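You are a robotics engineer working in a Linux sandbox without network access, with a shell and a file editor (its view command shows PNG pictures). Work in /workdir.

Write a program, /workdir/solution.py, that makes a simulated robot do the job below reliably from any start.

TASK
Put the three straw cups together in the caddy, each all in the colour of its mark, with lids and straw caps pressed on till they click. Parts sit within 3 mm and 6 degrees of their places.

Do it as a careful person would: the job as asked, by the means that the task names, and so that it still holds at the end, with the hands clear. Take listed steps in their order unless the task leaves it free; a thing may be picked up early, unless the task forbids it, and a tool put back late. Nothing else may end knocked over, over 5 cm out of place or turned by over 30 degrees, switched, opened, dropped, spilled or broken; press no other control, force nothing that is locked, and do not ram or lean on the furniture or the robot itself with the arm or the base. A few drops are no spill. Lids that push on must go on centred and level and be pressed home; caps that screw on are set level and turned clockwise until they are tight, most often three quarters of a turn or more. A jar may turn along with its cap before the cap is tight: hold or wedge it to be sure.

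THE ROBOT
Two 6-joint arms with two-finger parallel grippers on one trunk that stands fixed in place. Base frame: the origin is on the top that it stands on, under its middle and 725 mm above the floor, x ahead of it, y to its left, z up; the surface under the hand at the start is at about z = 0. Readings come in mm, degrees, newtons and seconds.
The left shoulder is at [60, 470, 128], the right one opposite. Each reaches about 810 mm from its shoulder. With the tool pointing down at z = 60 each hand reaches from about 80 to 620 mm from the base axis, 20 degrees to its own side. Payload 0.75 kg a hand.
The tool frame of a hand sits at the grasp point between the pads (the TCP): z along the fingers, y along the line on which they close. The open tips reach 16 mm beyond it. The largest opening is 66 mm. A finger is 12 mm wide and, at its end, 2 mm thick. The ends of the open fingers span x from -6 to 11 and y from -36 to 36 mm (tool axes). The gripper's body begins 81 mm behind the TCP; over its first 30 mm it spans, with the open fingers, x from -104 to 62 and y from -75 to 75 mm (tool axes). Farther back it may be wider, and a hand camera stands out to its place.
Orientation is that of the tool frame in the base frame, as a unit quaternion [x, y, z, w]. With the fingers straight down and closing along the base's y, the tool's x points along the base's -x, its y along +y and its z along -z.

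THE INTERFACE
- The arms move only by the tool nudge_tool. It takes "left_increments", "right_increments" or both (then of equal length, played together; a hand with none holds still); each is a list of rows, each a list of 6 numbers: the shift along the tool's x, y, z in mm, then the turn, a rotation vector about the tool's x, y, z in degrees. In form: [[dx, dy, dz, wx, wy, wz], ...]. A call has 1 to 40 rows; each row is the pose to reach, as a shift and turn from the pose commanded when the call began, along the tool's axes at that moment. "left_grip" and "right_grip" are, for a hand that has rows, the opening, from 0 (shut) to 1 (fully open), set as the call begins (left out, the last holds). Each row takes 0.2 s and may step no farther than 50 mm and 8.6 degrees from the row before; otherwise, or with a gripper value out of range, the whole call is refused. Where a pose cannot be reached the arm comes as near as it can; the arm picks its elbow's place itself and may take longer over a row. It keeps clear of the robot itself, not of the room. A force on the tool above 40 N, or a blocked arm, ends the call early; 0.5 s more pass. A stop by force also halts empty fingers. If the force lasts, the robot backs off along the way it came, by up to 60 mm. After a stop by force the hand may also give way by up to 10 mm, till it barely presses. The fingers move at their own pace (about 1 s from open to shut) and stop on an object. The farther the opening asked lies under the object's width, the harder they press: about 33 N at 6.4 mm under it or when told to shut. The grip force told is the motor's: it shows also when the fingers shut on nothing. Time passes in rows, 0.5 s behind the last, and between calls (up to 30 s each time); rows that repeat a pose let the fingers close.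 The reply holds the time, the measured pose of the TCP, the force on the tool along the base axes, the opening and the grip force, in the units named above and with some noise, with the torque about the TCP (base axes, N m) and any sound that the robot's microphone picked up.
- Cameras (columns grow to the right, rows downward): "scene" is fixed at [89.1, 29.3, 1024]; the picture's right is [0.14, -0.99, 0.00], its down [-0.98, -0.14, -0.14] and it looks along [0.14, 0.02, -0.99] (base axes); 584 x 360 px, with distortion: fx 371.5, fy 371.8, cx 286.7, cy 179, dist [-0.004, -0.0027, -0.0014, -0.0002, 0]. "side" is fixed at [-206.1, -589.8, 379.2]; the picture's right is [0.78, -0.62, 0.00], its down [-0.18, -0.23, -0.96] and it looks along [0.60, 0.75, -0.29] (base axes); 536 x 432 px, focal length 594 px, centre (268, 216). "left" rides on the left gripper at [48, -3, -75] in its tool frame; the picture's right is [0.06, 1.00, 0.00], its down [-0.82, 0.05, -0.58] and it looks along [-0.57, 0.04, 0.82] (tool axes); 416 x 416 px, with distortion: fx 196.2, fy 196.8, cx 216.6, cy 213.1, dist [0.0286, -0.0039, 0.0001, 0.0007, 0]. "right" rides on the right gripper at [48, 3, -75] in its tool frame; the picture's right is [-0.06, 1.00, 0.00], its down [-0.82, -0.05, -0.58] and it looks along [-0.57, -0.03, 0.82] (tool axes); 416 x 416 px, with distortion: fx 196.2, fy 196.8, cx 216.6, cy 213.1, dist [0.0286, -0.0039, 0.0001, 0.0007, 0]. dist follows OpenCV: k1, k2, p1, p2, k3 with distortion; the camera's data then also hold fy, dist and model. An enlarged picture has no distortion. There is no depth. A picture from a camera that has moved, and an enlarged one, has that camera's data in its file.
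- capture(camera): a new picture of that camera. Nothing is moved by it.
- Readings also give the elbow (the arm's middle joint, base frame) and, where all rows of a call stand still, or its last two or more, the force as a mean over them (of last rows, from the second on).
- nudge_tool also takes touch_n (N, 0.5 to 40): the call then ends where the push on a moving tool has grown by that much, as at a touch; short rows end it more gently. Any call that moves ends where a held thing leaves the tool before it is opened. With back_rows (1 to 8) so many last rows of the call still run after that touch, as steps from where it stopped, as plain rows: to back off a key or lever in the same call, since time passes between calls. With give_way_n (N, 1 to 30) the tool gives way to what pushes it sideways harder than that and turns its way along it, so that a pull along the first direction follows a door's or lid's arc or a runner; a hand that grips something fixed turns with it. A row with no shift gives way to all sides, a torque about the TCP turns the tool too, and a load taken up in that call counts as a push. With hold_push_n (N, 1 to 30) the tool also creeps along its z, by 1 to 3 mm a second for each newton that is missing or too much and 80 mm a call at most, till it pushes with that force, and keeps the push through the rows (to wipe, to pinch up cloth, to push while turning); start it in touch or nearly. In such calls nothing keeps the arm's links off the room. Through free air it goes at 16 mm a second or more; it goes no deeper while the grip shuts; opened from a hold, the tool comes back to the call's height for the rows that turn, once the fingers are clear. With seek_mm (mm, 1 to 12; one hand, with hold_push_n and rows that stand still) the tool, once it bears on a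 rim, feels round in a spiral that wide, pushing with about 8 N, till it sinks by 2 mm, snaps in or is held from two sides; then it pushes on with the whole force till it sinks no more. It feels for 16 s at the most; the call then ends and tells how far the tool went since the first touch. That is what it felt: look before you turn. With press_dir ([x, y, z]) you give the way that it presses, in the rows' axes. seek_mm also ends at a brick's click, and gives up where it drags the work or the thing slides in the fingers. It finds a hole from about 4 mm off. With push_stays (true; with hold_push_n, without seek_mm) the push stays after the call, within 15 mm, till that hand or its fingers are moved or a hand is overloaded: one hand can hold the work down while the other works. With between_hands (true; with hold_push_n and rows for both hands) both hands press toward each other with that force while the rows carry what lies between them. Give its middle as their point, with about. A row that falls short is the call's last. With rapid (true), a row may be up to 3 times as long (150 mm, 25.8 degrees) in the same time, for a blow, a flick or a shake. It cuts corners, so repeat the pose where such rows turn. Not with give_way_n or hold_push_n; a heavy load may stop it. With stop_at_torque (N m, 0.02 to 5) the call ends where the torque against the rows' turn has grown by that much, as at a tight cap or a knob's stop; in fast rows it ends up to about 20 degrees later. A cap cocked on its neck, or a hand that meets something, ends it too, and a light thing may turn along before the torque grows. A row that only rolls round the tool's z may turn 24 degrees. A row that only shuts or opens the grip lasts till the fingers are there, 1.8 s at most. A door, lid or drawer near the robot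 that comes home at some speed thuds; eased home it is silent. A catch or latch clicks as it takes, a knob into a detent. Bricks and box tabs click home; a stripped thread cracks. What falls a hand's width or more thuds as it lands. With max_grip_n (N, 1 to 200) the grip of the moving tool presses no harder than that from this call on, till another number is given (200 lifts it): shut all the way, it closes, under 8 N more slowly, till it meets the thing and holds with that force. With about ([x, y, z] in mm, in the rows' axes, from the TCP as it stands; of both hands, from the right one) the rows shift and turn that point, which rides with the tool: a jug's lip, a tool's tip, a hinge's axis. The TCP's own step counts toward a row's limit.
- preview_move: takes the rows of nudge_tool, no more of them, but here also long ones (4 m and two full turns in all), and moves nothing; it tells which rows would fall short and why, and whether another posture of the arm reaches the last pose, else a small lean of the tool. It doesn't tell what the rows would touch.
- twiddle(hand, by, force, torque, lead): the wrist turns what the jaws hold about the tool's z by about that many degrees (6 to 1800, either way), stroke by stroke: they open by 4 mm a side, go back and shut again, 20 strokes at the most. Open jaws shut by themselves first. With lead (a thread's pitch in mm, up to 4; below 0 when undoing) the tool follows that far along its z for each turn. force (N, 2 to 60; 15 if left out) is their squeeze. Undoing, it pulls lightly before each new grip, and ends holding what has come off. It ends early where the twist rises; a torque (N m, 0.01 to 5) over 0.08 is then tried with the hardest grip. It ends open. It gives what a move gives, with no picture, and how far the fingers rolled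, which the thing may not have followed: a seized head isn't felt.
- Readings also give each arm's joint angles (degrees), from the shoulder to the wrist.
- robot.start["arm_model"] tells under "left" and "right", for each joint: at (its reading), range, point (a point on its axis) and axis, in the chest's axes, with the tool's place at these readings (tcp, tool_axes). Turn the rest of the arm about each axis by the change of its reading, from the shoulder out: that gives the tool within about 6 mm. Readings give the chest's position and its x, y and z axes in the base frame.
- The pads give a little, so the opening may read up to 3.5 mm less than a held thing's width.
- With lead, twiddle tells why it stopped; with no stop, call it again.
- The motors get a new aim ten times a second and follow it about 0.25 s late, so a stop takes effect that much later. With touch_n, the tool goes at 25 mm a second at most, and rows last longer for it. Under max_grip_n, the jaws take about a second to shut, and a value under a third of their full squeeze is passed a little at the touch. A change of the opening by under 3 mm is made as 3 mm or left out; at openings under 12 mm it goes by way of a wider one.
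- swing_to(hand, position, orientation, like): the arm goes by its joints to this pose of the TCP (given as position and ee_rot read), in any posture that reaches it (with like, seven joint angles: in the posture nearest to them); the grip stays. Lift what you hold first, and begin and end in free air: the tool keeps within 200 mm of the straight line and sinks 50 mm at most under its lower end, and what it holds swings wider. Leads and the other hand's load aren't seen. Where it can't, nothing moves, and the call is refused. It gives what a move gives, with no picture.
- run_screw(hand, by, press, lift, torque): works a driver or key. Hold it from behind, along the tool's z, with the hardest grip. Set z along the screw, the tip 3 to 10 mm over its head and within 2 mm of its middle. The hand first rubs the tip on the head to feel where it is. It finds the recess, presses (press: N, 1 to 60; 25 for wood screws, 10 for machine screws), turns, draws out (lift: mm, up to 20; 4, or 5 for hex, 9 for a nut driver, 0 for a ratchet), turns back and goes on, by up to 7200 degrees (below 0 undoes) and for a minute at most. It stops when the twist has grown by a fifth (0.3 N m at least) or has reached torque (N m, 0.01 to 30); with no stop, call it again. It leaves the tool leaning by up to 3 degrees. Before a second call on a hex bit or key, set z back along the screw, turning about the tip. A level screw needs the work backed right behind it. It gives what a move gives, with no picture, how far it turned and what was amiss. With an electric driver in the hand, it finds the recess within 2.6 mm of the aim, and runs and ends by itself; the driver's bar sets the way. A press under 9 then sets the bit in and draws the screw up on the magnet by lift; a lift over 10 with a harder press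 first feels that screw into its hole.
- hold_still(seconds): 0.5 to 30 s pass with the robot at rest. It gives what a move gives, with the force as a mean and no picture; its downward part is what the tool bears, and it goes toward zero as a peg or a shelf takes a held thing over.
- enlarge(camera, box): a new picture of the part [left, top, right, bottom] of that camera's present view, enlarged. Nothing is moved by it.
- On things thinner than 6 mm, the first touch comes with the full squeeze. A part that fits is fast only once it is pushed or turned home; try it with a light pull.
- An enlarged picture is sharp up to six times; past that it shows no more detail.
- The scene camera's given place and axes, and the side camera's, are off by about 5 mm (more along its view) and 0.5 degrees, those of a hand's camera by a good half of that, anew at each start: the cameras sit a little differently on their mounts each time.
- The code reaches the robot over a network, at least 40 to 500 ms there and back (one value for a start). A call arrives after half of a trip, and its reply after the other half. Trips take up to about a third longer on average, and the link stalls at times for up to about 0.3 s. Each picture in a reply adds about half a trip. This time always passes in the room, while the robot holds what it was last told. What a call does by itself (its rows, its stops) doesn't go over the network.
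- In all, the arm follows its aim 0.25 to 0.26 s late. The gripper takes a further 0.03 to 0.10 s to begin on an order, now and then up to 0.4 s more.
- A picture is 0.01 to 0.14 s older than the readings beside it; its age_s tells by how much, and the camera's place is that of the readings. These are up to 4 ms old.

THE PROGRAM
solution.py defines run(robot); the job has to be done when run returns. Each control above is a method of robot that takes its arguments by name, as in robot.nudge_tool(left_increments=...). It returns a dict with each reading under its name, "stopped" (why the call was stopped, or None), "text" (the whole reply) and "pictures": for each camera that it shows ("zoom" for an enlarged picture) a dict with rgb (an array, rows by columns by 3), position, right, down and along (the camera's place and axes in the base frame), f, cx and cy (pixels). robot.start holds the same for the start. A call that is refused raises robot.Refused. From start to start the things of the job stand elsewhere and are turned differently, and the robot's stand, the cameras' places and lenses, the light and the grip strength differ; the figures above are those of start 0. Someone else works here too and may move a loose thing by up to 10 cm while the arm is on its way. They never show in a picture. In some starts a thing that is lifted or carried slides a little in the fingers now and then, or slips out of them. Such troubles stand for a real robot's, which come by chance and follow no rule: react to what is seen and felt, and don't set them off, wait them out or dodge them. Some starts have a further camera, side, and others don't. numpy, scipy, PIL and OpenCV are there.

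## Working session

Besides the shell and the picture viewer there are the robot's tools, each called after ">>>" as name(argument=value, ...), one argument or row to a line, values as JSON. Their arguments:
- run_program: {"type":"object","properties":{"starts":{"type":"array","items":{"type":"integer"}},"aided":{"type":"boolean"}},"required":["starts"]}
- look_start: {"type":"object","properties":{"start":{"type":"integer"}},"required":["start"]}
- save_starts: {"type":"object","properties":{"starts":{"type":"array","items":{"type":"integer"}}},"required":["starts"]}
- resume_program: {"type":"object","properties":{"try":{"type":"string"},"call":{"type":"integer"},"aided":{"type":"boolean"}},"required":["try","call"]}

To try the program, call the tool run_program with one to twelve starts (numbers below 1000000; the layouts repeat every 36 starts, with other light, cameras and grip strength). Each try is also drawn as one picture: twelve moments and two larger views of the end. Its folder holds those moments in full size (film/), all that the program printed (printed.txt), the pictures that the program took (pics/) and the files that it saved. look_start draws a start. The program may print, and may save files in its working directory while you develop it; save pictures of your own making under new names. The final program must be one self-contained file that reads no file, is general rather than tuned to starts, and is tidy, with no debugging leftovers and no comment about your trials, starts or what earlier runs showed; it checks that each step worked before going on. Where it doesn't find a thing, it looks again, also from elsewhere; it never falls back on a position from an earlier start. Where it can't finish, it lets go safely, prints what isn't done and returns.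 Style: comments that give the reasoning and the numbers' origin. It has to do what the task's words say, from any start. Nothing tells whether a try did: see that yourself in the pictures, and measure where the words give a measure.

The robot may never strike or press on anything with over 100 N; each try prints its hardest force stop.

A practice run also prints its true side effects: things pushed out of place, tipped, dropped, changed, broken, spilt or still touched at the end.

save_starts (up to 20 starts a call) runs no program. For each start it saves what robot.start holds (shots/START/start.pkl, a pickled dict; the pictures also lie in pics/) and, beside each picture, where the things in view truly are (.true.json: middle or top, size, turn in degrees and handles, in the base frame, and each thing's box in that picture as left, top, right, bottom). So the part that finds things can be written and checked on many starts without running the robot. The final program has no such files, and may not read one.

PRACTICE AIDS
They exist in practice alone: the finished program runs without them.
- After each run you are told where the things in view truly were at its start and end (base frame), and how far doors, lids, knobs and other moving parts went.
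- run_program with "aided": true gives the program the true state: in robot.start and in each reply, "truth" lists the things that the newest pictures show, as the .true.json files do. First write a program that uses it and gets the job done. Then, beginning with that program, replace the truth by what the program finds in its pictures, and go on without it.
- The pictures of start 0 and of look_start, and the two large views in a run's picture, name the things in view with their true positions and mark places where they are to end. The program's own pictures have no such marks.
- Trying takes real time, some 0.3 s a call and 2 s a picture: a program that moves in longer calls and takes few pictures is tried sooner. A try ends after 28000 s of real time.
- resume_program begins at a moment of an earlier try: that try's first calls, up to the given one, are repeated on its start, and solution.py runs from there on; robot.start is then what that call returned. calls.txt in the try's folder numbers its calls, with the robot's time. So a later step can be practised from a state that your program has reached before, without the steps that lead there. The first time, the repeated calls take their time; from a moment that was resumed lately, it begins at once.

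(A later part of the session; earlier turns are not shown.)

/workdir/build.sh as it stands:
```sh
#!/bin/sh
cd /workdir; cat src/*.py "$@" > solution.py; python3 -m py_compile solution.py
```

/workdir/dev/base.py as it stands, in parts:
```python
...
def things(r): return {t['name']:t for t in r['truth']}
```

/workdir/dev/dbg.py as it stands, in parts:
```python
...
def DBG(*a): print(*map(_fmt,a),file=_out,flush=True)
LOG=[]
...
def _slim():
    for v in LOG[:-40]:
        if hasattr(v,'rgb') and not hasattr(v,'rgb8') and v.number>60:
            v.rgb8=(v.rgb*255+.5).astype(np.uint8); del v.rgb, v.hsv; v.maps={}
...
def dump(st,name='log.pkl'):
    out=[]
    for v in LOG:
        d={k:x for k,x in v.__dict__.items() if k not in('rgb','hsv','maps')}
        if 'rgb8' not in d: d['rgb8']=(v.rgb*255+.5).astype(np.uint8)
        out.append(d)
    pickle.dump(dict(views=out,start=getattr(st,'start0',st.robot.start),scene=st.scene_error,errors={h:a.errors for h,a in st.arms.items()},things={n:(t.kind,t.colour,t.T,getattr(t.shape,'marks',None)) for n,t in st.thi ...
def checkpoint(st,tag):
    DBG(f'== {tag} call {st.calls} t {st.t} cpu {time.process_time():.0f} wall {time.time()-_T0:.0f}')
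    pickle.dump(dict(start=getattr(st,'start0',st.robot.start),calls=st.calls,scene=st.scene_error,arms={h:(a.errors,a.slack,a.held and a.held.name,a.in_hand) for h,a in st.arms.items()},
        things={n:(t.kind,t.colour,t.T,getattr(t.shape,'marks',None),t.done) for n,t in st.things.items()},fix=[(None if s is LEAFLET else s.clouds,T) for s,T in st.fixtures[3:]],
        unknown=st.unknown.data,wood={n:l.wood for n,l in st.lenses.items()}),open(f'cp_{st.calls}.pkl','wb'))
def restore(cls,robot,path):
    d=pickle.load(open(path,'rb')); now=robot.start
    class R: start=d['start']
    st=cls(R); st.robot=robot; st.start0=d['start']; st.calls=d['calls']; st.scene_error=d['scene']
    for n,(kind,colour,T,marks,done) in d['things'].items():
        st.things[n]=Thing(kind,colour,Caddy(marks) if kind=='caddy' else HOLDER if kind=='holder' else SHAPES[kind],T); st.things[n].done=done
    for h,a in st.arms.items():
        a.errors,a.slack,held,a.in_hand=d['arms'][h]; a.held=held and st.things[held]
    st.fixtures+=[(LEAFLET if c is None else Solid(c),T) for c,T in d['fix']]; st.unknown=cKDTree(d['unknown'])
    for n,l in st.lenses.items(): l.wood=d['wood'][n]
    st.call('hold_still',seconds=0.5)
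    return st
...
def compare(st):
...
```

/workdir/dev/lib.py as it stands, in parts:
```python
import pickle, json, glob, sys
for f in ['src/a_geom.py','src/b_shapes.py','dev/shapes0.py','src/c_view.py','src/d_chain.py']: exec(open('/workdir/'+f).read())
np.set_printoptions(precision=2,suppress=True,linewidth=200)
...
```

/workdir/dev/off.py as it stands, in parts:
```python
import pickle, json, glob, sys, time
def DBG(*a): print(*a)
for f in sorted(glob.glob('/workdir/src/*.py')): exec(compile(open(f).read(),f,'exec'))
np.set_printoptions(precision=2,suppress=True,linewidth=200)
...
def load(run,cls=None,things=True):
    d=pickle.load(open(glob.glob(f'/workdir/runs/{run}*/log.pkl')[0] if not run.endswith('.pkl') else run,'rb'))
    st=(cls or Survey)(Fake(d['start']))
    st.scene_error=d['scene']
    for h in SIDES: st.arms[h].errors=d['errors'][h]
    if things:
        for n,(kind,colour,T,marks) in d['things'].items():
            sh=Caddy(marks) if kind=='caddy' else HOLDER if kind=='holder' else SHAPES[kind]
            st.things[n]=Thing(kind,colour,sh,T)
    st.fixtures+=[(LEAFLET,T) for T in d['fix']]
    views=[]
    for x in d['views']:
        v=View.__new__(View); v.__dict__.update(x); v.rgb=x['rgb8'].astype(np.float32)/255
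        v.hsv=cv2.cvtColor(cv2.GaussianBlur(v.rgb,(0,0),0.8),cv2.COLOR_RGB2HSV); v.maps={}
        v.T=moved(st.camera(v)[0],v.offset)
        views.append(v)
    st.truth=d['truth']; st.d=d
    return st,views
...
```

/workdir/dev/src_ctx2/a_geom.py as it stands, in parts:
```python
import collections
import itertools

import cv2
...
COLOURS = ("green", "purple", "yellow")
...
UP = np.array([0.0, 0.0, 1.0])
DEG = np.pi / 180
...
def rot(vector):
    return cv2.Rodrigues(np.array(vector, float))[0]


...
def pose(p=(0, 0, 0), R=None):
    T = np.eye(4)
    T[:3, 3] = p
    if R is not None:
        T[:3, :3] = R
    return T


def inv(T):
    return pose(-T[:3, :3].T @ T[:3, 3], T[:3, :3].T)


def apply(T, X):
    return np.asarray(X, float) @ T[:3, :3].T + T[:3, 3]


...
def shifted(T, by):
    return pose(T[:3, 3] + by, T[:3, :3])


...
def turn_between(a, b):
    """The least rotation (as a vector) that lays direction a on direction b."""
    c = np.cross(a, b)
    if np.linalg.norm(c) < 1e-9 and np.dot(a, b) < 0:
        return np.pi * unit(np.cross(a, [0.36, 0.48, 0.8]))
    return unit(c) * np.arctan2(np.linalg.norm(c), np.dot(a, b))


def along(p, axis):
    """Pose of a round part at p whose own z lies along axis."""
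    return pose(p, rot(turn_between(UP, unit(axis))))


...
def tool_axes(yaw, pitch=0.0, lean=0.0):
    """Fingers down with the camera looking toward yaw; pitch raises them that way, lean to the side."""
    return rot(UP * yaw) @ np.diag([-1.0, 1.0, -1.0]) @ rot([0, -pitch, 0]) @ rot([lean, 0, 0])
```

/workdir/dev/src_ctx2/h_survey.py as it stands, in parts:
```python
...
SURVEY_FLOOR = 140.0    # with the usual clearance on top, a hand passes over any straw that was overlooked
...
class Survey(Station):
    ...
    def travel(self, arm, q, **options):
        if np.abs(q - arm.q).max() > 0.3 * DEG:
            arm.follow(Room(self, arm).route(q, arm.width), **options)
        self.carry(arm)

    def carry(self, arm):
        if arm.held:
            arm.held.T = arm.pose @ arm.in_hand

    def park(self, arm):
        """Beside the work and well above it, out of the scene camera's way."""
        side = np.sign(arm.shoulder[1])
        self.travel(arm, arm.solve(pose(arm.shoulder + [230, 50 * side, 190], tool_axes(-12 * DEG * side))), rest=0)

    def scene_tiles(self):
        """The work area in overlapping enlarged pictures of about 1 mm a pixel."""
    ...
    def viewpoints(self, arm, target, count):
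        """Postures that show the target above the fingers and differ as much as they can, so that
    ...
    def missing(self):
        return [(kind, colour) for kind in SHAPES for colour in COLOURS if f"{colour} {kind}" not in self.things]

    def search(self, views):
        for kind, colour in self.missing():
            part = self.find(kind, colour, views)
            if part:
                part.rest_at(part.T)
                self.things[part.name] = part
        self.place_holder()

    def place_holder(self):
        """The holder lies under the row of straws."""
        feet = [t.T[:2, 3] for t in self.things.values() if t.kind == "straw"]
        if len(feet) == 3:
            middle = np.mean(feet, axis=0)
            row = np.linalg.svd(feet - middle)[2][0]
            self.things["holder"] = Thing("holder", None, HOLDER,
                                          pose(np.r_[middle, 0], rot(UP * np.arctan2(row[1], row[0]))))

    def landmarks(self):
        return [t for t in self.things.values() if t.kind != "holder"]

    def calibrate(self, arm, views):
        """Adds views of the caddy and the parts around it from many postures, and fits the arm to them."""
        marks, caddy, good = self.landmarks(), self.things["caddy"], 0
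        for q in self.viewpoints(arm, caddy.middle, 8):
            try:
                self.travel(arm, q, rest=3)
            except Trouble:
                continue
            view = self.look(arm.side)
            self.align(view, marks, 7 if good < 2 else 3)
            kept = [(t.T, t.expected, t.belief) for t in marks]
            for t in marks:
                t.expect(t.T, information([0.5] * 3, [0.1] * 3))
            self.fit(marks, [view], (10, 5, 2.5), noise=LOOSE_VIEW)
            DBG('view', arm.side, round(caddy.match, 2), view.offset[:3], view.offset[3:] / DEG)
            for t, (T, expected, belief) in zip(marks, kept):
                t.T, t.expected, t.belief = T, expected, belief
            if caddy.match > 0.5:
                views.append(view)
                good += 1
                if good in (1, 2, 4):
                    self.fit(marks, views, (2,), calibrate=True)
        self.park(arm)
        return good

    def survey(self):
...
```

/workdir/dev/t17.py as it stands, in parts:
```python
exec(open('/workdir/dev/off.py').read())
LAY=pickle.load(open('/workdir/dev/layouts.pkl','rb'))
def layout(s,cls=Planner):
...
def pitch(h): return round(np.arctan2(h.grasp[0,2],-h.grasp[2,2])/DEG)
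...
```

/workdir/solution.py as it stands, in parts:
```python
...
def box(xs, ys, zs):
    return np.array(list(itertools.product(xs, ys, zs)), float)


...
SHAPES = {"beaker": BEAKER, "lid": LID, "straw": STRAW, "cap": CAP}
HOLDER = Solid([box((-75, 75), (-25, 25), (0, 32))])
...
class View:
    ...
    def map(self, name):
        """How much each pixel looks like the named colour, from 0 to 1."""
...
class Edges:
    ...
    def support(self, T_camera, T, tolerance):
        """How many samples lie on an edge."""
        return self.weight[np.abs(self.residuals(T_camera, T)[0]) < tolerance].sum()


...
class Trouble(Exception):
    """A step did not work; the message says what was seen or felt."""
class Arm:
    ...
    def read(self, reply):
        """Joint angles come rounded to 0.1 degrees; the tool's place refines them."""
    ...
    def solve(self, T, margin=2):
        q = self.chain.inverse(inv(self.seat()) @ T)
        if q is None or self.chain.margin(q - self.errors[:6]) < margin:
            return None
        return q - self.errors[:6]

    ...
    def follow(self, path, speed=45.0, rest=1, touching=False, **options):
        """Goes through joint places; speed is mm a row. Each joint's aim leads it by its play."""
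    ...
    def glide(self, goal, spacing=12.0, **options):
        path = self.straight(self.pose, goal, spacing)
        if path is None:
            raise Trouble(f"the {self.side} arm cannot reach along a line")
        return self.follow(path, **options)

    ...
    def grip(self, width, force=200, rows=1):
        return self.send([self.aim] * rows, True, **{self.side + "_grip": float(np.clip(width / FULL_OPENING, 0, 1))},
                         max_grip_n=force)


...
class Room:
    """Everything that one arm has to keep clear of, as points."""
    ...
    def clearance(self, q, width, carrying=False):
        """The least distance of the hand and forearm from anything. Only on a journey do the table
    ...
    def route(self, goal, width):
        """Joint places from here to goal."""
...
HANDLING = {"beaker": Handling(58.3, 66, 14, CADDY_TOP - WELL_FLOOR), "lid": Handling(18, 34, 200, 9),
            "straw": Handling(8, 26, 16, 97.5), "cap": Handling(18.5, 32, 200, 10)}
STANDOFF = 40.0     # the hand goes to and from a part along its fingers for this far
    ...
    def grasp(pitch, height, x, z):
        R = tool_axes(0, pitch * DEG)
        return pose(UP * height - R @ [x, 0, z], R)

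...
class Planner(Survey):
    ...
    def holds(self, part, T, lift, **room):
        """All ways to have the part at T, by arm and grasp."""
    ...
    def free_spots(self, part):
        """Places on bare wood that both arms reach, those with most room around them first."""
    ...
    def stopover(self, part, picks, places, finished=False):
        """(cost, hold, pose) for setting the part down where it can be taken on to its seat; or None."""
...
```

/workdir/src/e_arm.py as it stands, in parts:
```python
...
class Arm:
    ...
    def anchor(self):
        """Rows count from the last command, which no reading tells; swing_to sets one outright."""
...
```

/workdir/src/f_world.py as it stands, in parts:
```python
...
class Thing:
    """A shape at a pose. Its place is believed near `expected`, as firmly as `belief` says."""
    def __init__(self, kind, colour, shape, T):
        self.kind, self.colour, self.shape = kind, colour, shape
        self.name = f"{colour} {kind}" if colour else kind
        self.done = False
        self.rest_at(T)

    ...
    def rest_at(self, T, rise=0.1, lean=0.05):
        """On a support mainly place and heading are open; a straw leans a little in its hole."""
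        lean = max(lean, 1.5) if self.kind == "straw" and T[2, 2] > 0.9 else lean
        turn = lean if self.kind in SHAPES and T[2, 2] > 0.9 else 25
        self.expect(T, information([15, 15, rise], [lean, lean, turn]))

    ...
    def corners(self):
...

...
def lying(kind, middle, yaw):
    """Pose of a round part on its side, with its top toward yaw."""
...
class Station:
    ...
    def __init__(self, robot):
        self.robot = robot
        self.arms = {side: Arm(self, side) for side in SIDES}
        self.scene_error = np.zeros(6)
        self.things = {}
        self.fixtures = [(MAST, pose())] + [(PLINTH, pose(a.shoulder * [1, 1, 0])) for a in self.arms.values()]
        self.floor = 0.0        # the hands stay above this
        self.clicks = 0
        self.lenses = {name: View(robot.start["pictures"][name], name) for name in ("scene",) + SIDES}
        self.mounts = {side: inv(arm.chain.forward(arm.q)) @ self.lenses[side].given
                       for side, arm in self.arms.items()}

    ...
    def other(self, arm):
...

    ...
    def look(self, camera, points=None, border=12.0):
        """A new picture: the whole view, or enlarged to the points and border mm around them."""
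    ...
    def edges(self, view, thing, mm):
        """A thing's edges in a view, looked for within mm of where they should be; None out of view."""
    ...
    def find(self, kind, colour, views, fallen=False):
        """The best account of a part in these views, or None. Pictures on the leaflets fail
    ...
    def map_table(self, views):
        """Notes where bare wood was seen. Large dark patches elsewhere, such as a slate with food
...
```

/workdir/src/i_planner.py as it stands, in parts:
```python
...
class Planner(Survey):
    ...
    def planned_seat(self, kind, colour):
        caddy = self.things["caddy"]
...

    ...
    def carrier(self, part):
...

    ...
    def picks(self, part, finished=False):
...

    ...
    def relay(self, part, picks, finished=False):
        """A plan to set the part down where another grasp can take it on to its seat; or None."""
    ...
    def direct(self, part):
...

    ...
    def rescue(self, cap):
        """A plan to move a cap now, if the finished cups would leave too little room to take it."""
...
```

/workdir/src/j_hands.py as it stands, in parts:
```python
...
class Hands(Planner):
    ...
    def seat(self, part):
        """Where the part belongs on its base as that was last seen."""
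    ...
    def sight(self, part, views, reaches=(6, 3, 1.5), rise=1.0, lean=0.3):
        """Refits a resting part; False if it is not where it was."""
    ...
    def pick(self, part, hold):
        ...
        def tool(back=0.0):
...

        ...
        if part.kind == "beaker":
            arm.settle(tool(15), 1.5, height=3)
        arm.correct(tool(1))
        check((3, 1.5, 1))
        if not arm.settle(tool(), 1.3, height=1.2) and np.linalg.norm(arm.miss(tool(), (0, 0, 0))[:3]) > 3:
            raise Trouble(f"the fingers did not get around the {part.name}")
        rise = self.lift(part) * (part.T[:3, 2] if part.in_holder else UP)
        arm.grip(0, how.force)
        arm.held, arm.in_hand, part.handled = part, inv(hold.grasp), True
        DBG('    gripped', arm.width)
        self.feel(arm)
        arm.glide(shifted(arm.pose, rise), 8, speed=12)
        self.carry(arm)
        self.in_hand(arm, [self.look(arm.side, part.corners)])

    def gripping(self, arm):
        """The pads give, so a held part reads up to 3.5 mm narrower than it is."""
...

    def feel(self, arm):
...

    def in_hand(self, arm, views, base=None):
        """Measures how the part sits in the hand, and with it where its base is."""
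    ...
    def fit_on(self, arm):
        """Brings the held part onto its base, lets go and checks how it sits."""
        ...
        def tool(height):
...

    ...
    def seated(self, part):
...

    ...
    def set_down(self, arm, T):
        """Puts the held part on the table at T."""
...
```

```bash
cd /workdir && python3 - <<'EOF'
s=open('src/f_world.py').read()
s=s.replace('''        self.done = False
        self.rest_at(T)''','''        self.done = self.clicked = False
        self.rest_at(T)''')
s=s.replace('''        self.things = {}
''','''        self.things, self.lost = {}, {}
''')
open('src/f_world.py','w').write(s)
s=open('src/j_hands.py').read()
s=s.replace("arm.held, arm.in_hand, part.handled = part, inv(hold.grasp), True","arm.held, arm.in_hand, part.clicked = part, inv(hold.grasp), False")
s=s.replace('''        self.in_hand(arm, [self.look(arm.side, part.corners)])
        arm.glide(tool(8), 8, speed=8)''','''        with contextlib.suppress(Trouble):      # unseen, it is still better on the table than in the hand
            self.in_hand(arm, [self.look(arm.side, part.corners)])
        self.feel(arm)
        arm.glide(tool(8), 8, speed=8)''')
open('src/j_hands.py','w').write(s)
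s=open('src/a_geom.py').read()
s=s.replace('import collections\n','import collections\nimport contextlib\n')
open('src/a_geom.py','w').write(s)
s=open('src/h_survey.py').read()
s=s.replace('''        if np.abs(q - arm.q).max() > 0.3 * DEG:
            arm.follow(Room(self, arm).route(q, arm.width), **options)
        self.carry(arm)
''','''        if not arm.anchored:
            arm.anchor()
        arm.learned *= 0.6      # what was learned holds only in part for another posture
        try:
            arm.follow(Room(self, arm).route(q, arm.width), **options)
        finally:
            self.carry(arm)
''')
s=s.replace('''        self.travel(arm, arm.solve(pose(arm.shoulder + [230, 50 * side, 190], tool_axes(-12 * DEG * side))), rest=0)
''','''        q = arm.solve(pose(arm.shoulder + [230, 50 * side, 190], tool_axes(-12 * DEG * side)))
        if np.abs(q - arm.q).max() > 5 * DEG:
            self.travel(arm, q, rest=0)
''')
a=s.index('    def search('); b=s.index('    def landmarks(')
s=s[:a]+'''    def search(self, views):
        for kind, colour in self.missing():
            found = [self.find(kind, colour, views)]
            if f"{colour} {kind}" in self.lost and not (found[0] and found[0].match > 0.75):
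                found.append(self.find(kind, colour, views, fallen=True))
            part = max(filter(None, found), key=lambda t: t.match, default=None)
            if part:
                DBG('  found', part.name, part.match, part.middle, part.T[:3, 2])
                part.rest_at(part.T)
                self.things[part.name] = part
        self.place_holder()

    def place_holder(self):
        """The holder lies under the row of straws; those that are left in it tell where it has gone."""
        feet = {t.name: t.T[:3, 3] * [1, 1, 0] for t in self.things.values() if t.in_holder}
        if len(feet) == 3:
            middle = np.mean(list(feet.values()), axis=0)
            row = np.linalg.svd(list(feet.values()) - middle)[2][0]
            T = pose(middle, rot(UP * np.arctan2(row[1], row[0])))
            self.things["holder"] = Thing("holder", None, HOLDER, T)
            self.holes = {name: apply(inv(T), foot) for name, foot in feet.items()}
        elif "holder" in self.lost and "holder" not in self.things:
            holder = self.things["holder"] = self.lost["holder"]
            if feet:
                now, before = np.array(list(feet.values())), apply(holder.T, [self.holes[name] for name in feet])
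                R = rot(turn_between(before[-1] - before[0], now[-1] - now[0]))
                holder.T = pose(now.mean(0) - R @ before.mean(0), R) @ holder.T

    def look_around(self, wanted, places):
        """Carries a hand's camera over these places and then over the whole table, and hands each
        picture to `wanted` till that returns True."""
        for target in list(places) + list(box((110, 400), (0, 300, -300), [0])):
            arms = sorted(self.arms.values(), key=lambda a: np.linalg.norm(a.shoulder - target) + 300 * bool(a.held))
            for arm in arms:
                postures = self.viewpoints(arm, target, 2)
                for q in postures:
                    with contextlib.suppress(Trouble):
                        self.park(self.other(arm))
                        self.travel(arm, q)
                        if wanted(self.look(arm.side)):
                            return
                if postures:
                    break

    def search_around(self, views):
        """Looks for the missing parts from other sides, first where they were last seen."""
        def wanted(view):
            self.search([view] + views)
            return not self.missing()

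        if self.missing():
            self.look_around(wanted, [t.middle * [1, 1, 0] for name, t in self.lost.items() if name not in self.things][:2])

'''+s[b:]
s=s.replace('self.travel(arm, q, rest=3)','self.travel(arm, q)').replace('caddy.middle, 8)','caddy.middle, 7)')
s=s.replace('''        self.place_holder()
        self.fixtures += self.map_table(wide)
''','''        self.place_holder()
        self.fixtures += self.map_table(wide)
        self.search_around([])
''')
open('src/h_survey.py','w').write(s)
EOF
cat > src/k_job.py <<'EOF'


# ---------------------------------------------------------------- the job

CLEAR_HEIGHT = 175.0    # over the finished cups
TRIES = 5               # for each part


class Job(Hands):
    """Beakers, lids, straws and caps in the leaflet's order, with a new look at everything after a trouble."""

    def gone(self, thing, views):
        """True only if the pictures speak against its place; what is hidden is taken to be there."""
        filled = self.filled(thing, views) if thing.colour else None
        sightings = [e for e in (self.edges(view, thing, 3) for view in views) if e]
        expected, seen = sum(e.expected for e in sightings), sum(e.support(e.view.T, thing.T, e.reach) for e in sightings)
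        GONE.append((thing.name, thing.done, filled, round(expected), seen / max(expected, 1)))
        return (filled is not None and filled < 0.3) or (expected > 30 and seen < 0.25 * expected)

    def resting(self):
        return [t for t in self.landmarks() if not self.carrier(t)]

    def glance(self):
        """Someone else works here too, so the whole table is checked before each reach."""
        views = [self.look("scene")]
        GONE.clear()
        moved_away = [t.name for t in self.resting() if self.gone(t, views)]
        DBG('  glance', *[g for g in GONE if (g[2] is not None and g[2] < 0.6) or (g[3] > 20 and g[4] < 0.5)])
        if moved_away:
            raise Trouble(f"not where it was: {', '.join(moved_away)}")

    def lose(self, thing):
        self.lost[thing.name] = self.things.pop(thing.name)
        if thing.in_holder and "holder" in self.things:
            self.lose(self.things["holder"])

    def withdraw(self, arm):
        """Takes a hand out from between the things: back along its fingers if empty, then straight up."""
        if arm.held:
            arm.grip(0, HANDLING[arm.held.kind].force)
            if not self.gripping(arm):
                self.lose(arm.held)
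                opening, arm.held = HANDLING[arm.held.kind].opening, None
                arm.grip(opening)
        room = Room(self, arm)
        if not arm.held and room.clearance(arm.q, arm.width) < 8:
            with contextlib.suppress(Trouble):
                arm.glide(arm.pose @ pose(-STANDOFF * UP), 8, speed=10)
        self.carry(arm)
        lowest = min(arm.pose[2, 3] - 16, arm.held.corners[:, 2].min() if arm.held else np.inf)
        path, least = [], min(room.clearance(arm.q, arm.width), 12) - 3
        for rise in np.arange(10, CLEAR_HEIGHT - lowest, 10):
            q = arm.solve(shifted(arm.pose, UP * rise), 1)
            if q is None or np.abs(q - ([arm.q] + path)[-1]).max() > 20 * DEG or room.clearance(q, arm.width) < least:
                break
            path.append(q)
        if path:
            with contextlib.suppress(Trouble):
                arm.follow(path, 20)
        self.carry(arm)

    def follow_caddy(self, views):
        """If the caddy was moved, what stands in it has gone along."""
        caddy = self.things["caddy"]
        before = caddy.T
        if not self.sight(caddy, views, (4, 2), 0.1, 0.05):
            found = [c for c in map(self.find_caddy, views) if c]
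            if found:
                T = max(found, key=lambda c: c.seen).T
                caddy.T = pose(T[:3, 3] * [1, 1, 0], rot(UP * np.arctan2(T[1, 0], T[0, 0])))
                if not self.sight(caddy, views, (6, 3, 1.5), 0.1, 0.05):
                    caddy.T = before
        for part in self.things.values():
            if part.done:
                part.T = caddy.T @ inv(before) @ part.T

    def look_in_place(self, part, views):
        """A part that got away over its place may have ended in it."""
        base, last = self.base(part), part.T
        if base and (base.done or base.kind == "caddy"):
            self.things[part.name], part.T = part, self.seat(part)
            if self.sight(part, views, (5, 2.5, 1.2), 1.5, 2):
                part.done = self.seated(part)
            else:
                part.T = last
                del self.things[part.name]

    def take_stock(self):
        """Clears the view, checks every thing and looks for those that are not where they were."""
        for arm in self.arms.values():
            self.withdraw(arm)
        for arm in self.arms.values():
            self.park(arm)
        views = self.scene_tiles()
        self.follow_caddy(views)
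        for part in self.resting():
            if part.colour and (self.gone(part, views) if part.done else not self.sight(part, views, (4, 2, 1.2), 0.3, 0.3)):
                self.lose(part)
        for kind, colour in self.missing():
            if f"{colour} {kind}" in self.lost:
                self.look_in_place(self.lost[f"{colour} {kind}"], views)
        self.search(views)
        self.floor = SURVEY_FLOOR if self.missing() else 0.0
        self.search_around([])
        self.floor = 0.0

    def carry_out(self, part, plan):
        arm = plan.hold.arm
        DBG('  bring', part.name, arm.side, plan.cost, round(np.arctan2(plan.hold.grasp[0, 2], -plan.hold.grasp[2, 2]) / DEG), plan.stopover is not None and plan.stopover[:3, 3])
        if not arm.held:
            self.glance()
            self.pick(part, plan.hold)
            if plan.stopover is None and not self.direct(part):     # it may sit askew in the fingers
                plan = self.plan(part)
        if plan.stopover is None:
            self.fit_on(arm)
        else:
            self.set_down(arm, plan.stopover)

    def put_aside(self, arm):
        """Frees a hand: sets its part down for a new grasp, or else on any free spot."""
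        part = arm.held
        plan = self.relay(part, self.picks(part))
        poses = [pose(spot) if part.kind in ("beaker", "lid") else lying(part.kind, spot, yaw * DEG)
                 for spot in self.free_spots(part) for yaw in range(0, 360, 45)]
        for T in [plan.stopover] * bool(plan) + poses if plan else poses:
            if self.holds(part, T, LIFT, self.picks(part)):
                return self.set_down(arm, T)
        raise Trouble(f"there is no place to set the {part.name} down")

    def next_step(self, failures):
        """The part to see to and its plan (None: put it aside), or nothing when all that can be is done."""
        for arm in self.arms.values():
            if arm.held and failures[arm.held.name] < TRIES + 2:
                part = self.at_hand = arm.held
                return part, self.plan(part) if failures[part.name] in (0, 1, 3) else None
        for kind in SHAPES:
            parts = [t for t in self.things.values() if t.kind == kind and not t.done and failures[t.name] < TRIES
                     and self.base(t) and (kind == "beaker" or self.base(t).done)]
            if not parts:
                continue
            for cap in (t for t in self.things.values() if t.kind == "cap" and kind != "cap" and not t.done):
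                if (cap.name, kind) not in self.rescued and failures[cap.name] < TRIES:
                    self.at_hand, plan = cap, self.rescue(cap)
                    if plan:
                        return cap, plan
                    self.rescued.add((cap.name, kind))
            # The easiest first: taking it away makes room for the others.
            plans = [self.direct(part) for part in parts]
            part, plan = min(zip(parts, plans), key=lambda p: (p[1].cost if p[1] else 9) + 3 * failures[p[0].name])
            self.at_hand = part
            return part, plan if plan and plan.cost < 3 else self.plan(part)
        return None

    def assemble(self):
        failures, self.rescued, checked = collections.Counter(), set(), False
        for _ in range(70):
            self.at_hand = None
            try:
                step = self.next_step(failures)
                if step is None and checked:
                    return
                checked = step is None
                if step is None:
                    self.take_stock()
                elif step[1] is None:
                    self.put_aside(self.carrier(step[0]))
                else:
                    self.carry_out(*step)
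                DBG_STEP(self, step)
            except (Trouble, self.robot.Refused) as why:
                print(f"Trouble: {why}")
                DBG('!! TROUBLE', why)
                failures[self.at_hand and self.at_hand.name] += 1
                with contextlib.suppress(Trouble, self.robot.Refused):
                    self.take_stock()
                DBG_STEP(self, None)

    def finish(self):
        """Hands clear, and a word on what is left."""
        for arm in self.arms.values():
            with contextlib.suppress(Trouble, self.robot.Refused):
                if arm.held:
                    self.put_aside(arm)
                self.withdraw(arm)
                self.park(arm)
        left = [f"{colour} {kind}" for kind in SHAPES for colour in COLOURS
                if not getattr(self.things.get(f"{colour} {kind}"), "done", False)]
        print(f"Not done: {', '.join(left)}." if left else "All three cups are together in the caddy.")


def run(robot):
    job = Job(robot)
    try:
        job.survey()
        DBG_SURVEY(job)
        job.assemble()
    except (Trouble, robot.Refused) as why:
        print(f"Trouble: {why}")
    job.finish()
EOF
python3 - <<'EOF'
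s=open('/workdir/src/k_job.py').read()
s=s.replace("for T in [plan.stopover] * bool(plan) + poses if plan else poses:","for T in [plan.stopover] if plan else poses:")
open('/workdir/src/k_job.py','w').write(s)
s=open('/workdir/dev/dbg.py').read()
s=s.replace("(a.errors,a.slack,a.held and a.held.name,a.in_hand)","(a.errors,(a.aim,a.anchored,a.way,a.learned),a.held and a.held.name,a.in_hand)")
s=s.replace("a.errors,a.slack,held,a.in_hand=","a.errors,(a.aim,a.anchored,a.way,a.learned),held,a.in_hand=")
s=s.replace("None),t.done) for n,t in st.things.items()},fix=[(None","None),(t.done,t.clicked)) for n,t in st.things.items()},lost={n:(t.kind,t.colour,t.T) for n,t in st.lost.items()},holes=getattr(st,'holes',None),fix=[(None")
s=s.replace("st.things[n].done=done","st.things[n].done,st.things[n].clicked=done")
s=s.replace("    for h,a in st.arms.items():\n        a.errors,(","    st.lost={n:Thing(k,c,HOLDER if k=='holder' else SHAPES[k],T) for n,(k,c,T) in d['lost'].items()}; st.holes=d['holes']\n    for h,a in st.arms.items():\n        a.errors,(")
s=s.replace("for v in LOG[:-40]:\n        if hasattr(v,'rgb') and not hasattr(v,'rgb8') and v.number>60:","for v in LOG[:-40]:\n        if hasattr(v,'rgb') and not hasattr(v,'rgb8') and v.number>45:")
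s+='''
GONE=[]
def DBG_STEP(st,step): checkpoint(st,step[0].name if step else 'stock')
def DBG_SURVEY(st):
    global JOB
    JOB=st; compare(st); checkpoint(st,'survey')
_init=Job.__init__
def _init2(self,robot):
    global JOB
    JOB=self; _init(self,robot)
Job.__init__=_init2
_run=run
def run(robot):
    try:
        if RESUME:
            st=restore(Job,robot,RESUME); st.assemble(); st.finish()
        else: _run(robot)
    except Exception: DBG(traceback.format_exc()); print(traceback.format_exc())
    finally: DBG('end',JOB.calls,getattr(JOB,'t',0),time.process_time(),time.time()-_T0); dump(JOB)
RESUME=None
'''
open('/workdir/dev/dbg.py','w').write(s)
s=open('/workdir/dev/off.py').read()
s=s.replace("def DBG(*a): print(*a)","def DBG(*a): print(*a)\nGONE=[]").replace("st=(cls or Survey)","st=(cls or Job)")
open('/workdir/dev/off.py','w').write(s)
EOF
./build.sh dev/dbg.py; python3 -m pyflakes solution.py 2>/dev/null | head; cat dev/t17.py dev/t18.py
```

```text
exec(open('/workdir/dev/off.py').read())
LAY=pickle.load(open('/workdir/dev/layouts.pkl','rb'))
def layout(s,cls=Planner):
    start=pickle.load(open(f'/workdir/shots/{s}/start.pkl','rb')); st=cls(Fake(start))
    th,L,C,l=LAY[s]
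    for n,(kind,colour,T) in th.items():
        st.things[n]=Thing(kind,colour,Caddy(COLOURS) if kind=='caddy' else HOLDER if kind=='holder' else SHAPES[kind],T)
    L=[T for T in L if T[1,3]<-330]+([pose([l['centre'][0]-96,l['centre'][1],0],rot(UP*(l['yaw']+90)*DEG))] if l else [T for T in L if T[1,3]>-330])
    st.fixtures+=[(LEAFLET,T) for T in L]+[(Solid(c),pose()) for c in C if -520<c[0][:,1].mean()<-200 and c[0][:,0].mean()>200]
    st.unknown=cKDTree([[1e4,1e4]])
    return st
def pitch(h): return round(np.arctan2(h.grasp[0,2],-h.grasp[2,2])/DEG)
if __name__=='__main__':
  for s in range(int(sys.argv[1]),int(sys.argv[2])):
    st=layout(s); t0=time.time(); out=[]
    for kind in SHAPES:
        for c in COLOURS:
            p=st.things[f'{c} {kind}']
            picks,places=st.ends(p); b=st.pairing(picks,places)
            out.append(f'{b[1].arm.side[0]}{pitch(b[1])}:{b[0]:.1f}' if b else f'--({len(picks)},{len(places)})')
            p.T=st.planned_seat(kind,c); p.done=True
        out.append('|')
    print(s,*out,round(time.time()-t0),flush=True)
src=open('/workdir/dev/t17.py').read(); exec(src[:src.index("if __name__")])
for s in range(int(sys.argv[1]),int(sys.argv[2])):
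    st=layout(s); t0=time.time()
    for c in COLOURS:
        p=st.things[f'{c} cap']
        picks,places=st.ends(p,True); b=st.pairing(picks,places)
        if b and b[0]<2.5: continue
        out=[]
        saved={n:t.T for n,t in st.things.items()}
        for kind in ('beaker','lid','straw'):
            now=st.holds(p,p.T,35,without=[p])
            h=min(now.values(),key=lambda h:h.cost) if now else None
            out.append(f'{h.arm.side[0]}{pitch(h)}:{h.cost:.1f}' if h else '--')
            for cc in COLOURS: st.things[f'{cc} {kind}'].T=st.planned_seat(kind,cc)
        for n,T in saved.items(): st.things[n].T=T
        near=sorted((round(t.shape.distance(apply(inv(t.T),p.middle))),n) for n,t in list(st.things.items())+[(f'fix{k}',Thing('x',None,*f)) for k,f in enumerate(st.fixtures)] if t is not p)[:2]
        print(s,c,p.middle[:2].round(),round(np.arctan2(p.T[1,2],p.T[0,2])/DEG),b and round(b[0],1),out,near,flush=True)
```

```bash
cd /workdir && python3 - <<'EOF'
s=open('/workdir/src/k_job.py').read()
a=s.index('    def put_aside('); b=s.index('    def assemble(')
s=s[:a]+'''    def put_aside(self, arm):
        """Frees a hand: sets its part down for a new grasp, or else on any free spot."""
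        part = arm.held
        plan = self.relay(part, self.picks(part), part.kind == "cap")
        poses = [pose(spot) if part.kind in ("beaker", "lid") else lying(part.kind, spot, yaw * DEG)
                 for spot in self.free_spots(part) for yaw in range(0, 360, 45)]
        for T in [plan.stopover] if plan else poses:
            if self.holds(part, T, LIFT, self.picks(part)):
                return self.set_down(arm, T)
        raise Trouble(f"there is no place to set the {part.name} down")

    def ready(self, part):
        return part.kind == "beaker" or getattr(self.base(part), "done", False)

    def next_step(self):
        """The part to see to and its plan (None: put it aside); or None when all that can be is done."""
        for arm in self.arms.values():
            if arm.held and self.failures[arm.held.name] < TRIES + 2:
                part = self.at_hand = arm.held
                return part, self.plan(part) if self.ready(part) and self.failures[part.name] in (0, 1, 3) else None
        todo = [t for t in self.things.values() if t.colour and not t.done and self.failures[t.name] < TRIES]
        for kind in SHAPES:
            parts = [t for t in todo if t.kind == kind and self.ready(t)]
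            if not parts:
                continue
            for cap in todo:
                if cap.kind == "cap" != kind and self.rescues[cap.name, kind] < 2:
                    self.at_hand, plan = cap, self.rescue(cap)
                    self.rescues[cap.name, kind] += 1 if plan else 2
                    if plan:
                        return cap, plan
            # The easiest first: taking it away makes room for the others.
            part, plan = min(((part, self.direct(part)) for part in parts),
                             key=lambda p: (p[1].cost if p[1] else 9) + 3 * self.failures[p[0].name])
            self.at_hand = part
            return part, plan if plan and plan.cost < 3 else self.plan(part)
        return None

'''+s[b:]
s=s.replace('''        failures, self.rescued, checked = collections.Counter(), set(), False
''','''        checked = False
''').replace('self.next_step(failures)','self.next_step()').replace('                failures[self.at_hand','                self.failures[self.at_hand')
s=s.replace('''after a trouble."""

''','''after a trouble."""

    def __init__(self, robot):
        super().__init__(robot)
        self.failures, self.rescues = collections.Counter(), collections.Counter()
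        self.at_hand = None

''')
open('/workdir/src/k_job.py','w').write(s)
EOF
cat > dev/t24.py <<'EOF'
src=open('/workdir/dev/t17.py').read(); exec(src[:src.index("if __name__")])
for s in range(int(sys.argv[1]),int(sys.argv[2])):
    st=layout(s,Job); t0=time.time(); out=[]
    for _ in range(30):
        try: step=st.next_step()
        except Trouble as e:
            out.append(f'[{e}]'); st.failures[st.at_hand.name]+=5; continue
        if not step: break
        p,plan=step
        out.append(f'{p.colour[0]}{p.kind[0].upper()}{plan.hold.arm.side[0]}{pitch(plan.hold)}:{plan.cost:.1f}'+('*' if plan.stopover is not None else ''))
        if plan.stopover is not None: p.T=plan.stopover
        else: p.T=st.planned_seat(p.kind,p.colour); p.done=True
    print(s,*out,round(time.time()-t0),flush=True)
EOF
./build.sh dev/dbg.py; (OMP_NUM_THREADS=1 timeout 570 python3 dev/t24.py 0 18 > dev/o1.txt 2>&1 &) ; OMP_NUM_THREADS=1 timeout 570 python3 dev/t24.py 18 36 > dev/o2.txt 2>&1; cat dev/o1.txt dev/o2.txt
```

```text
0 yCl80:2.3* gBl15:1.0 pBl15:1.0 yBl15:1.1 gLl0:1.0 yLl0:1.0 pLr30:1.6 pSl65:1.1 ySr65:1.0 gSl65:1.2 pCl80:1.0 yCl80:1.0 gCr105:2.7* gCl80:1.0 32
1 gBl15:1.0 pBr15:1.0 yBr45:1.6 yLr0:1.0 pLr15:1.3 gLr15:1.5 pSr65:1.0 ySr65:1.0 gSr65:1.0 yCr80:1.0 gCr90:1.8 pCr180:2.9* pCr80:1.0 23
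2 pCr180:3.8* gBl15:1.0 yBr15:1.0 pBl30:1.8 pLr0:1.0 gLr15:1.4 yLl42:2.3 pSr65:1.0 ySr65:1.0 gSr65:1.0 pCr80:1.0 gCr80:1.3 yCr70:1.5 21
3 pCr180:3.4* yCr180:3.1* gBl15:1.0 pBl15:1.1 yBr45:1.7 gLl0:1.0 yLr0:1.0 pLl15:1.3 pSr65:1.0 ySr65:1.0 gSr65:1.0 pCl80:1.0 yCl80:1.0 gCr180:2.9* gCl80:1.0 30
4 gBl15:1.0 pBl15:1.0 yBl15:1.3 gLl0:1.0 pLl0:1.0 yLr15:1.3 ySr65:1.2 pSl65:1.2 gSl65:1.1 gCl80:1.0 yCr80:1.1 pCr180:2.9* pCl80:1.0 20
5 gBl15:1.0 pBl15:1.0 yBl15:1.0 pLl0:1.0 yLl0:1.0 gLl0:1.1 pSl65:1.0 ySl65:1.0 gSl65:1.0 gCl80:1.0 yCr80:1.5 pCr120:3.2* pCl80:1.0 22
6 pBl15:1.0 yBl15:1.0 gBl15:1.3 yLl0:1.0 pLl0:1.1 gLr15:1.3 pSr65:1.1 gSr65:1.1 ySl65:1.0 pCl80:1.7 yCr80:2.1 gCr120:3.2* gCr80:1.0 21
7 yCr180:5.8* gBl15:1.0 pBl15:1.2 yBl30:1.7 gLl0:1.0 pLl15:1.3 yLl30:1.6 pSr65:1.0 ySr65:1.0 gSr65:1.1 yCr80:1.0 gCr180:3.0* gCl80:1.0 pCr120:3.3* pCl80:1.0 39
8 pCr105:3.4* gBl15:1.0 yBl15:1.1 pBl15:1.1 gLl0:1.0 yLr0:1.0 pLl0:1.0 pSr65:1.0 ySr65:1.0 gSr65:1.2 pCl80:1.0 yCr80:1.5 gCr90:2.0 20
9 gBl15:1.0 yBl15:1.0 pBl15:1.1 gLl0:1.0 pLl0:1.0 yLl15:1.4 pSl65:1.1 ySr65:1.0 gSl65:1.7 yCr80:1.0 gCr80:1.3 pCr70:1.7 14
10 gBl15:1.0 yBl15:1.0 pBl15:1.1 gLl0:1.0 pLl0:1.0 yLl15:1.3 pSr65:1.0 ySr65:1.0 gSl65:1.0 pCl80:1.3 gCl90:1.3 yCl180:2.6* yCr80:1.0 23
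11 gBl15:1.0 pBl15:1.0 yBl15:1.1 gLl0:1.0 pLl0:1.0 yLl0:1.1 pSl65:1.0 ySr65:1.0 gSl65:1.2 yCl80:1.0 pCl80:1.2 gCr180:3.8* gCl80:1.0 23
12 yBl15:1.0 pBl15:1.2 gBr30:1.3 pLr0:1.1 yLl0:1.2 gLl30:1.8 pSr65:1.0 gSr65:1.1 ySl65:1.1 yCl80:1.0 gCr80:1.2 pCl70:2.5 17
13 gBl15:1.0 pBl15:1.2 yBr30:1.3 pLr0:1.0 gLr0:1.0 yLr0:1.3 pSr65:1.0 ySr65:1.0 gSr65:1.1 pCr80:1.2 yCr70:1.5 gCr80:1.7 16
14 yBr15:1.0 gBl15:1.0 pBl30:2.0 pLr0:1.1 gLl15:1.4 yLr30:1.9 pSr65:1.0 ySr65:1.0 gSr65:1.1 gCr80:1.3 pCr70:1.4 yCr80:1.6 15
15 gCl180:3.4* gBl15:1.0 pBl15:1.0 yBl15:1.0 gLl0:1.0 yLl0:1.1 pLl0:1.3 pSl65:1.1 ySr65:1.0 gSl65:1.1 gCr80:1.4 yCr105:2.5* yCr80:1.0 pCr180:2.6* pCl80:1.0 40
16 gBl15:1.0 yBl15:1.0 pBl15:1.1 gLl0:1.0 yLl15:1.3 pLr15:1.3 pSr65:1.0 ySr65:1.0 gSr65:1.2 gCr80:1.7 yCr90:1.8 pCr180:3.1* pCl80:1.0 24
17 gBl15:1.0 pBl15:1.2 yBr45:1.7 gLl0:1.1 yLr0:1.1 pLl15:1.3 pSr65:1.0 ySr65:1.0 gSr65:1.1 gCr80:1.2 yCr90:1.6 pCr180:2.7* pCl80:1.0 21
18 gBl15:1.0 pBr15:1.0 yBr45:1.6 gLl0:1.0 yLr0:1.0 pLr15:1.3 pSr65:1.0 ySr65:1.0 gSr65:1.0 yCr80:1.0 pCr90:1.3 gCr80:1.4 15
19 gBl15:1.0 pBl15:1.0 yBl15:1.1 gLl0:1.0 yLl0:1.2 pLl15:1.3 pSr65:1.1 ySr65:1.0 gSl65:1.1 gCl180:2.7* gCl80:1.0 pCr180:4.6* pCl80:1.0 yCr180:2.9* yCr80:1.0 38
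20 gBl15:1.0 pBl15:1.0 yBl15:1.0 yLl0:1.0 pLl0:1.1 gLl0:1.2 pSl65:1.1 ySl65:1.1 gSl65:1.0 yCr80:1.5 gCr70:2.8 pCl120:2.8* pCl80:1.0 22
21 gCr90:2.7* gBl15:1.0 yBl15:1.0 pBl15:1.1 pLl0:1.0 gLl0:1.0 yLl0:1.2 pSr65:1.1 ySr65:1.0 gSl65:1.0 gCr80:1.0 pCl80:1.1 yCl105:2.7* yCr80:1.0 28
22 gBl15:1.0 pBr15:1.0 yBl15:2.0* yBr15:1.0 pLr0:1.0 yLr0:1.1 gLr0:1.1 pSr65:1.0 ySr65:1.0 gSr65:1.0 pCr80:1.0 gCr105:2.8* gCr80:1.0 yCr180:2.6* yCr80:1.0 32
23 gBl15:1.0 pBl15:1.0 yBl15:1.0 pLl0:1.0 yLl0:1.0 gLr0:1.1 gSr65:1.1 pSl65:1.2 ySr65:1.3 pCl90:1.8 gCl90:2.7 yCl90:2.8 16
24 gBl15:1.0 yBl15:1.0 pBl15:1.1 gLl0:1.0 pLl0:1.1 yLl15:1.7 pSr65:1.1 ySr65:1.0 gSl65:1.1 gCl80:1.0 yCr180:2.7* yCl80:1.0 pCr180:3.4* pCl80:1.0 31
25 gBl15:1.0 pBl15:1.1 yBl30:1.7 yLr0:1.1 pLl15:1.3 gLl15:2.1 pSr65:1.0 ySr65:1.0 gSr65:1.1 gCr90:1.4 pCr90:1.5 yCr180:3.2* yCr80:1.0 22
26 gCr105:3.0* gBl15:1.0 pBl15:1.1 yBl30:1.7 gLl0:1.0 pLr0:1.2 yLl30:1.6 pSr65:1.0 ySr65:1.0 gSr65:1.0 gCr80:1.0 yCr80:1.0 pCr90:1.7 17
27 pCr180:3.0* gBl15:1.0 pBl15:1.0 yBl15:1.0 gLl0:1.0 pLl0:1.0 yLl0:1.0 pSl65:1.1 ySr65:1.0 gSl65:1.1 pCl80:1.0 yCl90:1.6 gCr80:2.3 21
28 gCl180:2.8* gBl15:1.0 yBl15:1.0 pBl15:1.1 gLl0:1.3 pLr15:1.3 yLl15:1.3 pSr65:1.0 ySr65:1.0 gSl65:1.0 pCl80:1.0 gCl80:1.0 yCr120:3.5* yCr80:1.0 28
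29 gBl15:1.0 pBl15:1.1 yBl30:1.7 gLl0:1.0 pLr0:1.0 yLr0:1.0 pSr65:1.0 ySr65:1.0 gSr65:1.0 yCr80:1.2 gCr105:2.9* gCl80:1.0 pCr180:3.6* pCl80:1.0 33
30 gBl15:1.0 yBr45:1.7 pBl30:1.8 pLr0:1.0 yLr0:1.1 gLr0:1.2 gSr65:1.2 ySr65:1.2 pSr65:1.2 yCr80:1.0 gCr80:1.3 pCr180:2.9* pCr80:1.0 23
31 gBl15:1.0 pBr15:1.0 yBr15:1.3 pLr0:1.0 gLr0:1.1 yLr15:1.7 pSr65:1.0 ySr65:1.0 gSr65:1.0 pCr80:1.0 yCr80:1.0 gCr180:2.6* gCl80:1.0 24
32 gBl15:1.0 pBl15:1.1 yBr45:1.7 pLr0:1.0 gLr15:1.3 yLl30:1.8 pSr65:1.0 ySr65:1.0 gSr65:1.1 pCl80:1.3 gCr80:1.3 yCr70:2.3 15
33 gCr180:3.8* gBl15:1.0 yBl45:1.7 pBl30:1.7 pLr0:1.0 yLr0:1.0 gLl15:1.3 pSr65:1.1 ySr65:1.0 gSr65:1.0 gCl80:1.0 pCr80:1.0 yCr180:2.7* yCr80:1.0 27
34 yBr15:1.0 pBr15:1.0 gBr45:1.9 yLr0:1.0 gLr15:1.3 pLr0:1.5 pSr65:1.1 ySr65:1.0 gSr65:1.0 yCr80:1.2 pCr90:1.6 gCr90:1.9 18
35 gBl15:1.0 yBr30:1.4 pBl30:1.8 pLr0:1.0 yLr0:1.2 gLl15:1.3 pSr65:1.0 ySr65:1.0 gSr65:1.0 gCr80:1.0 pCr80:1.0 yCr180:2.8* yCr80:1.0 24
```

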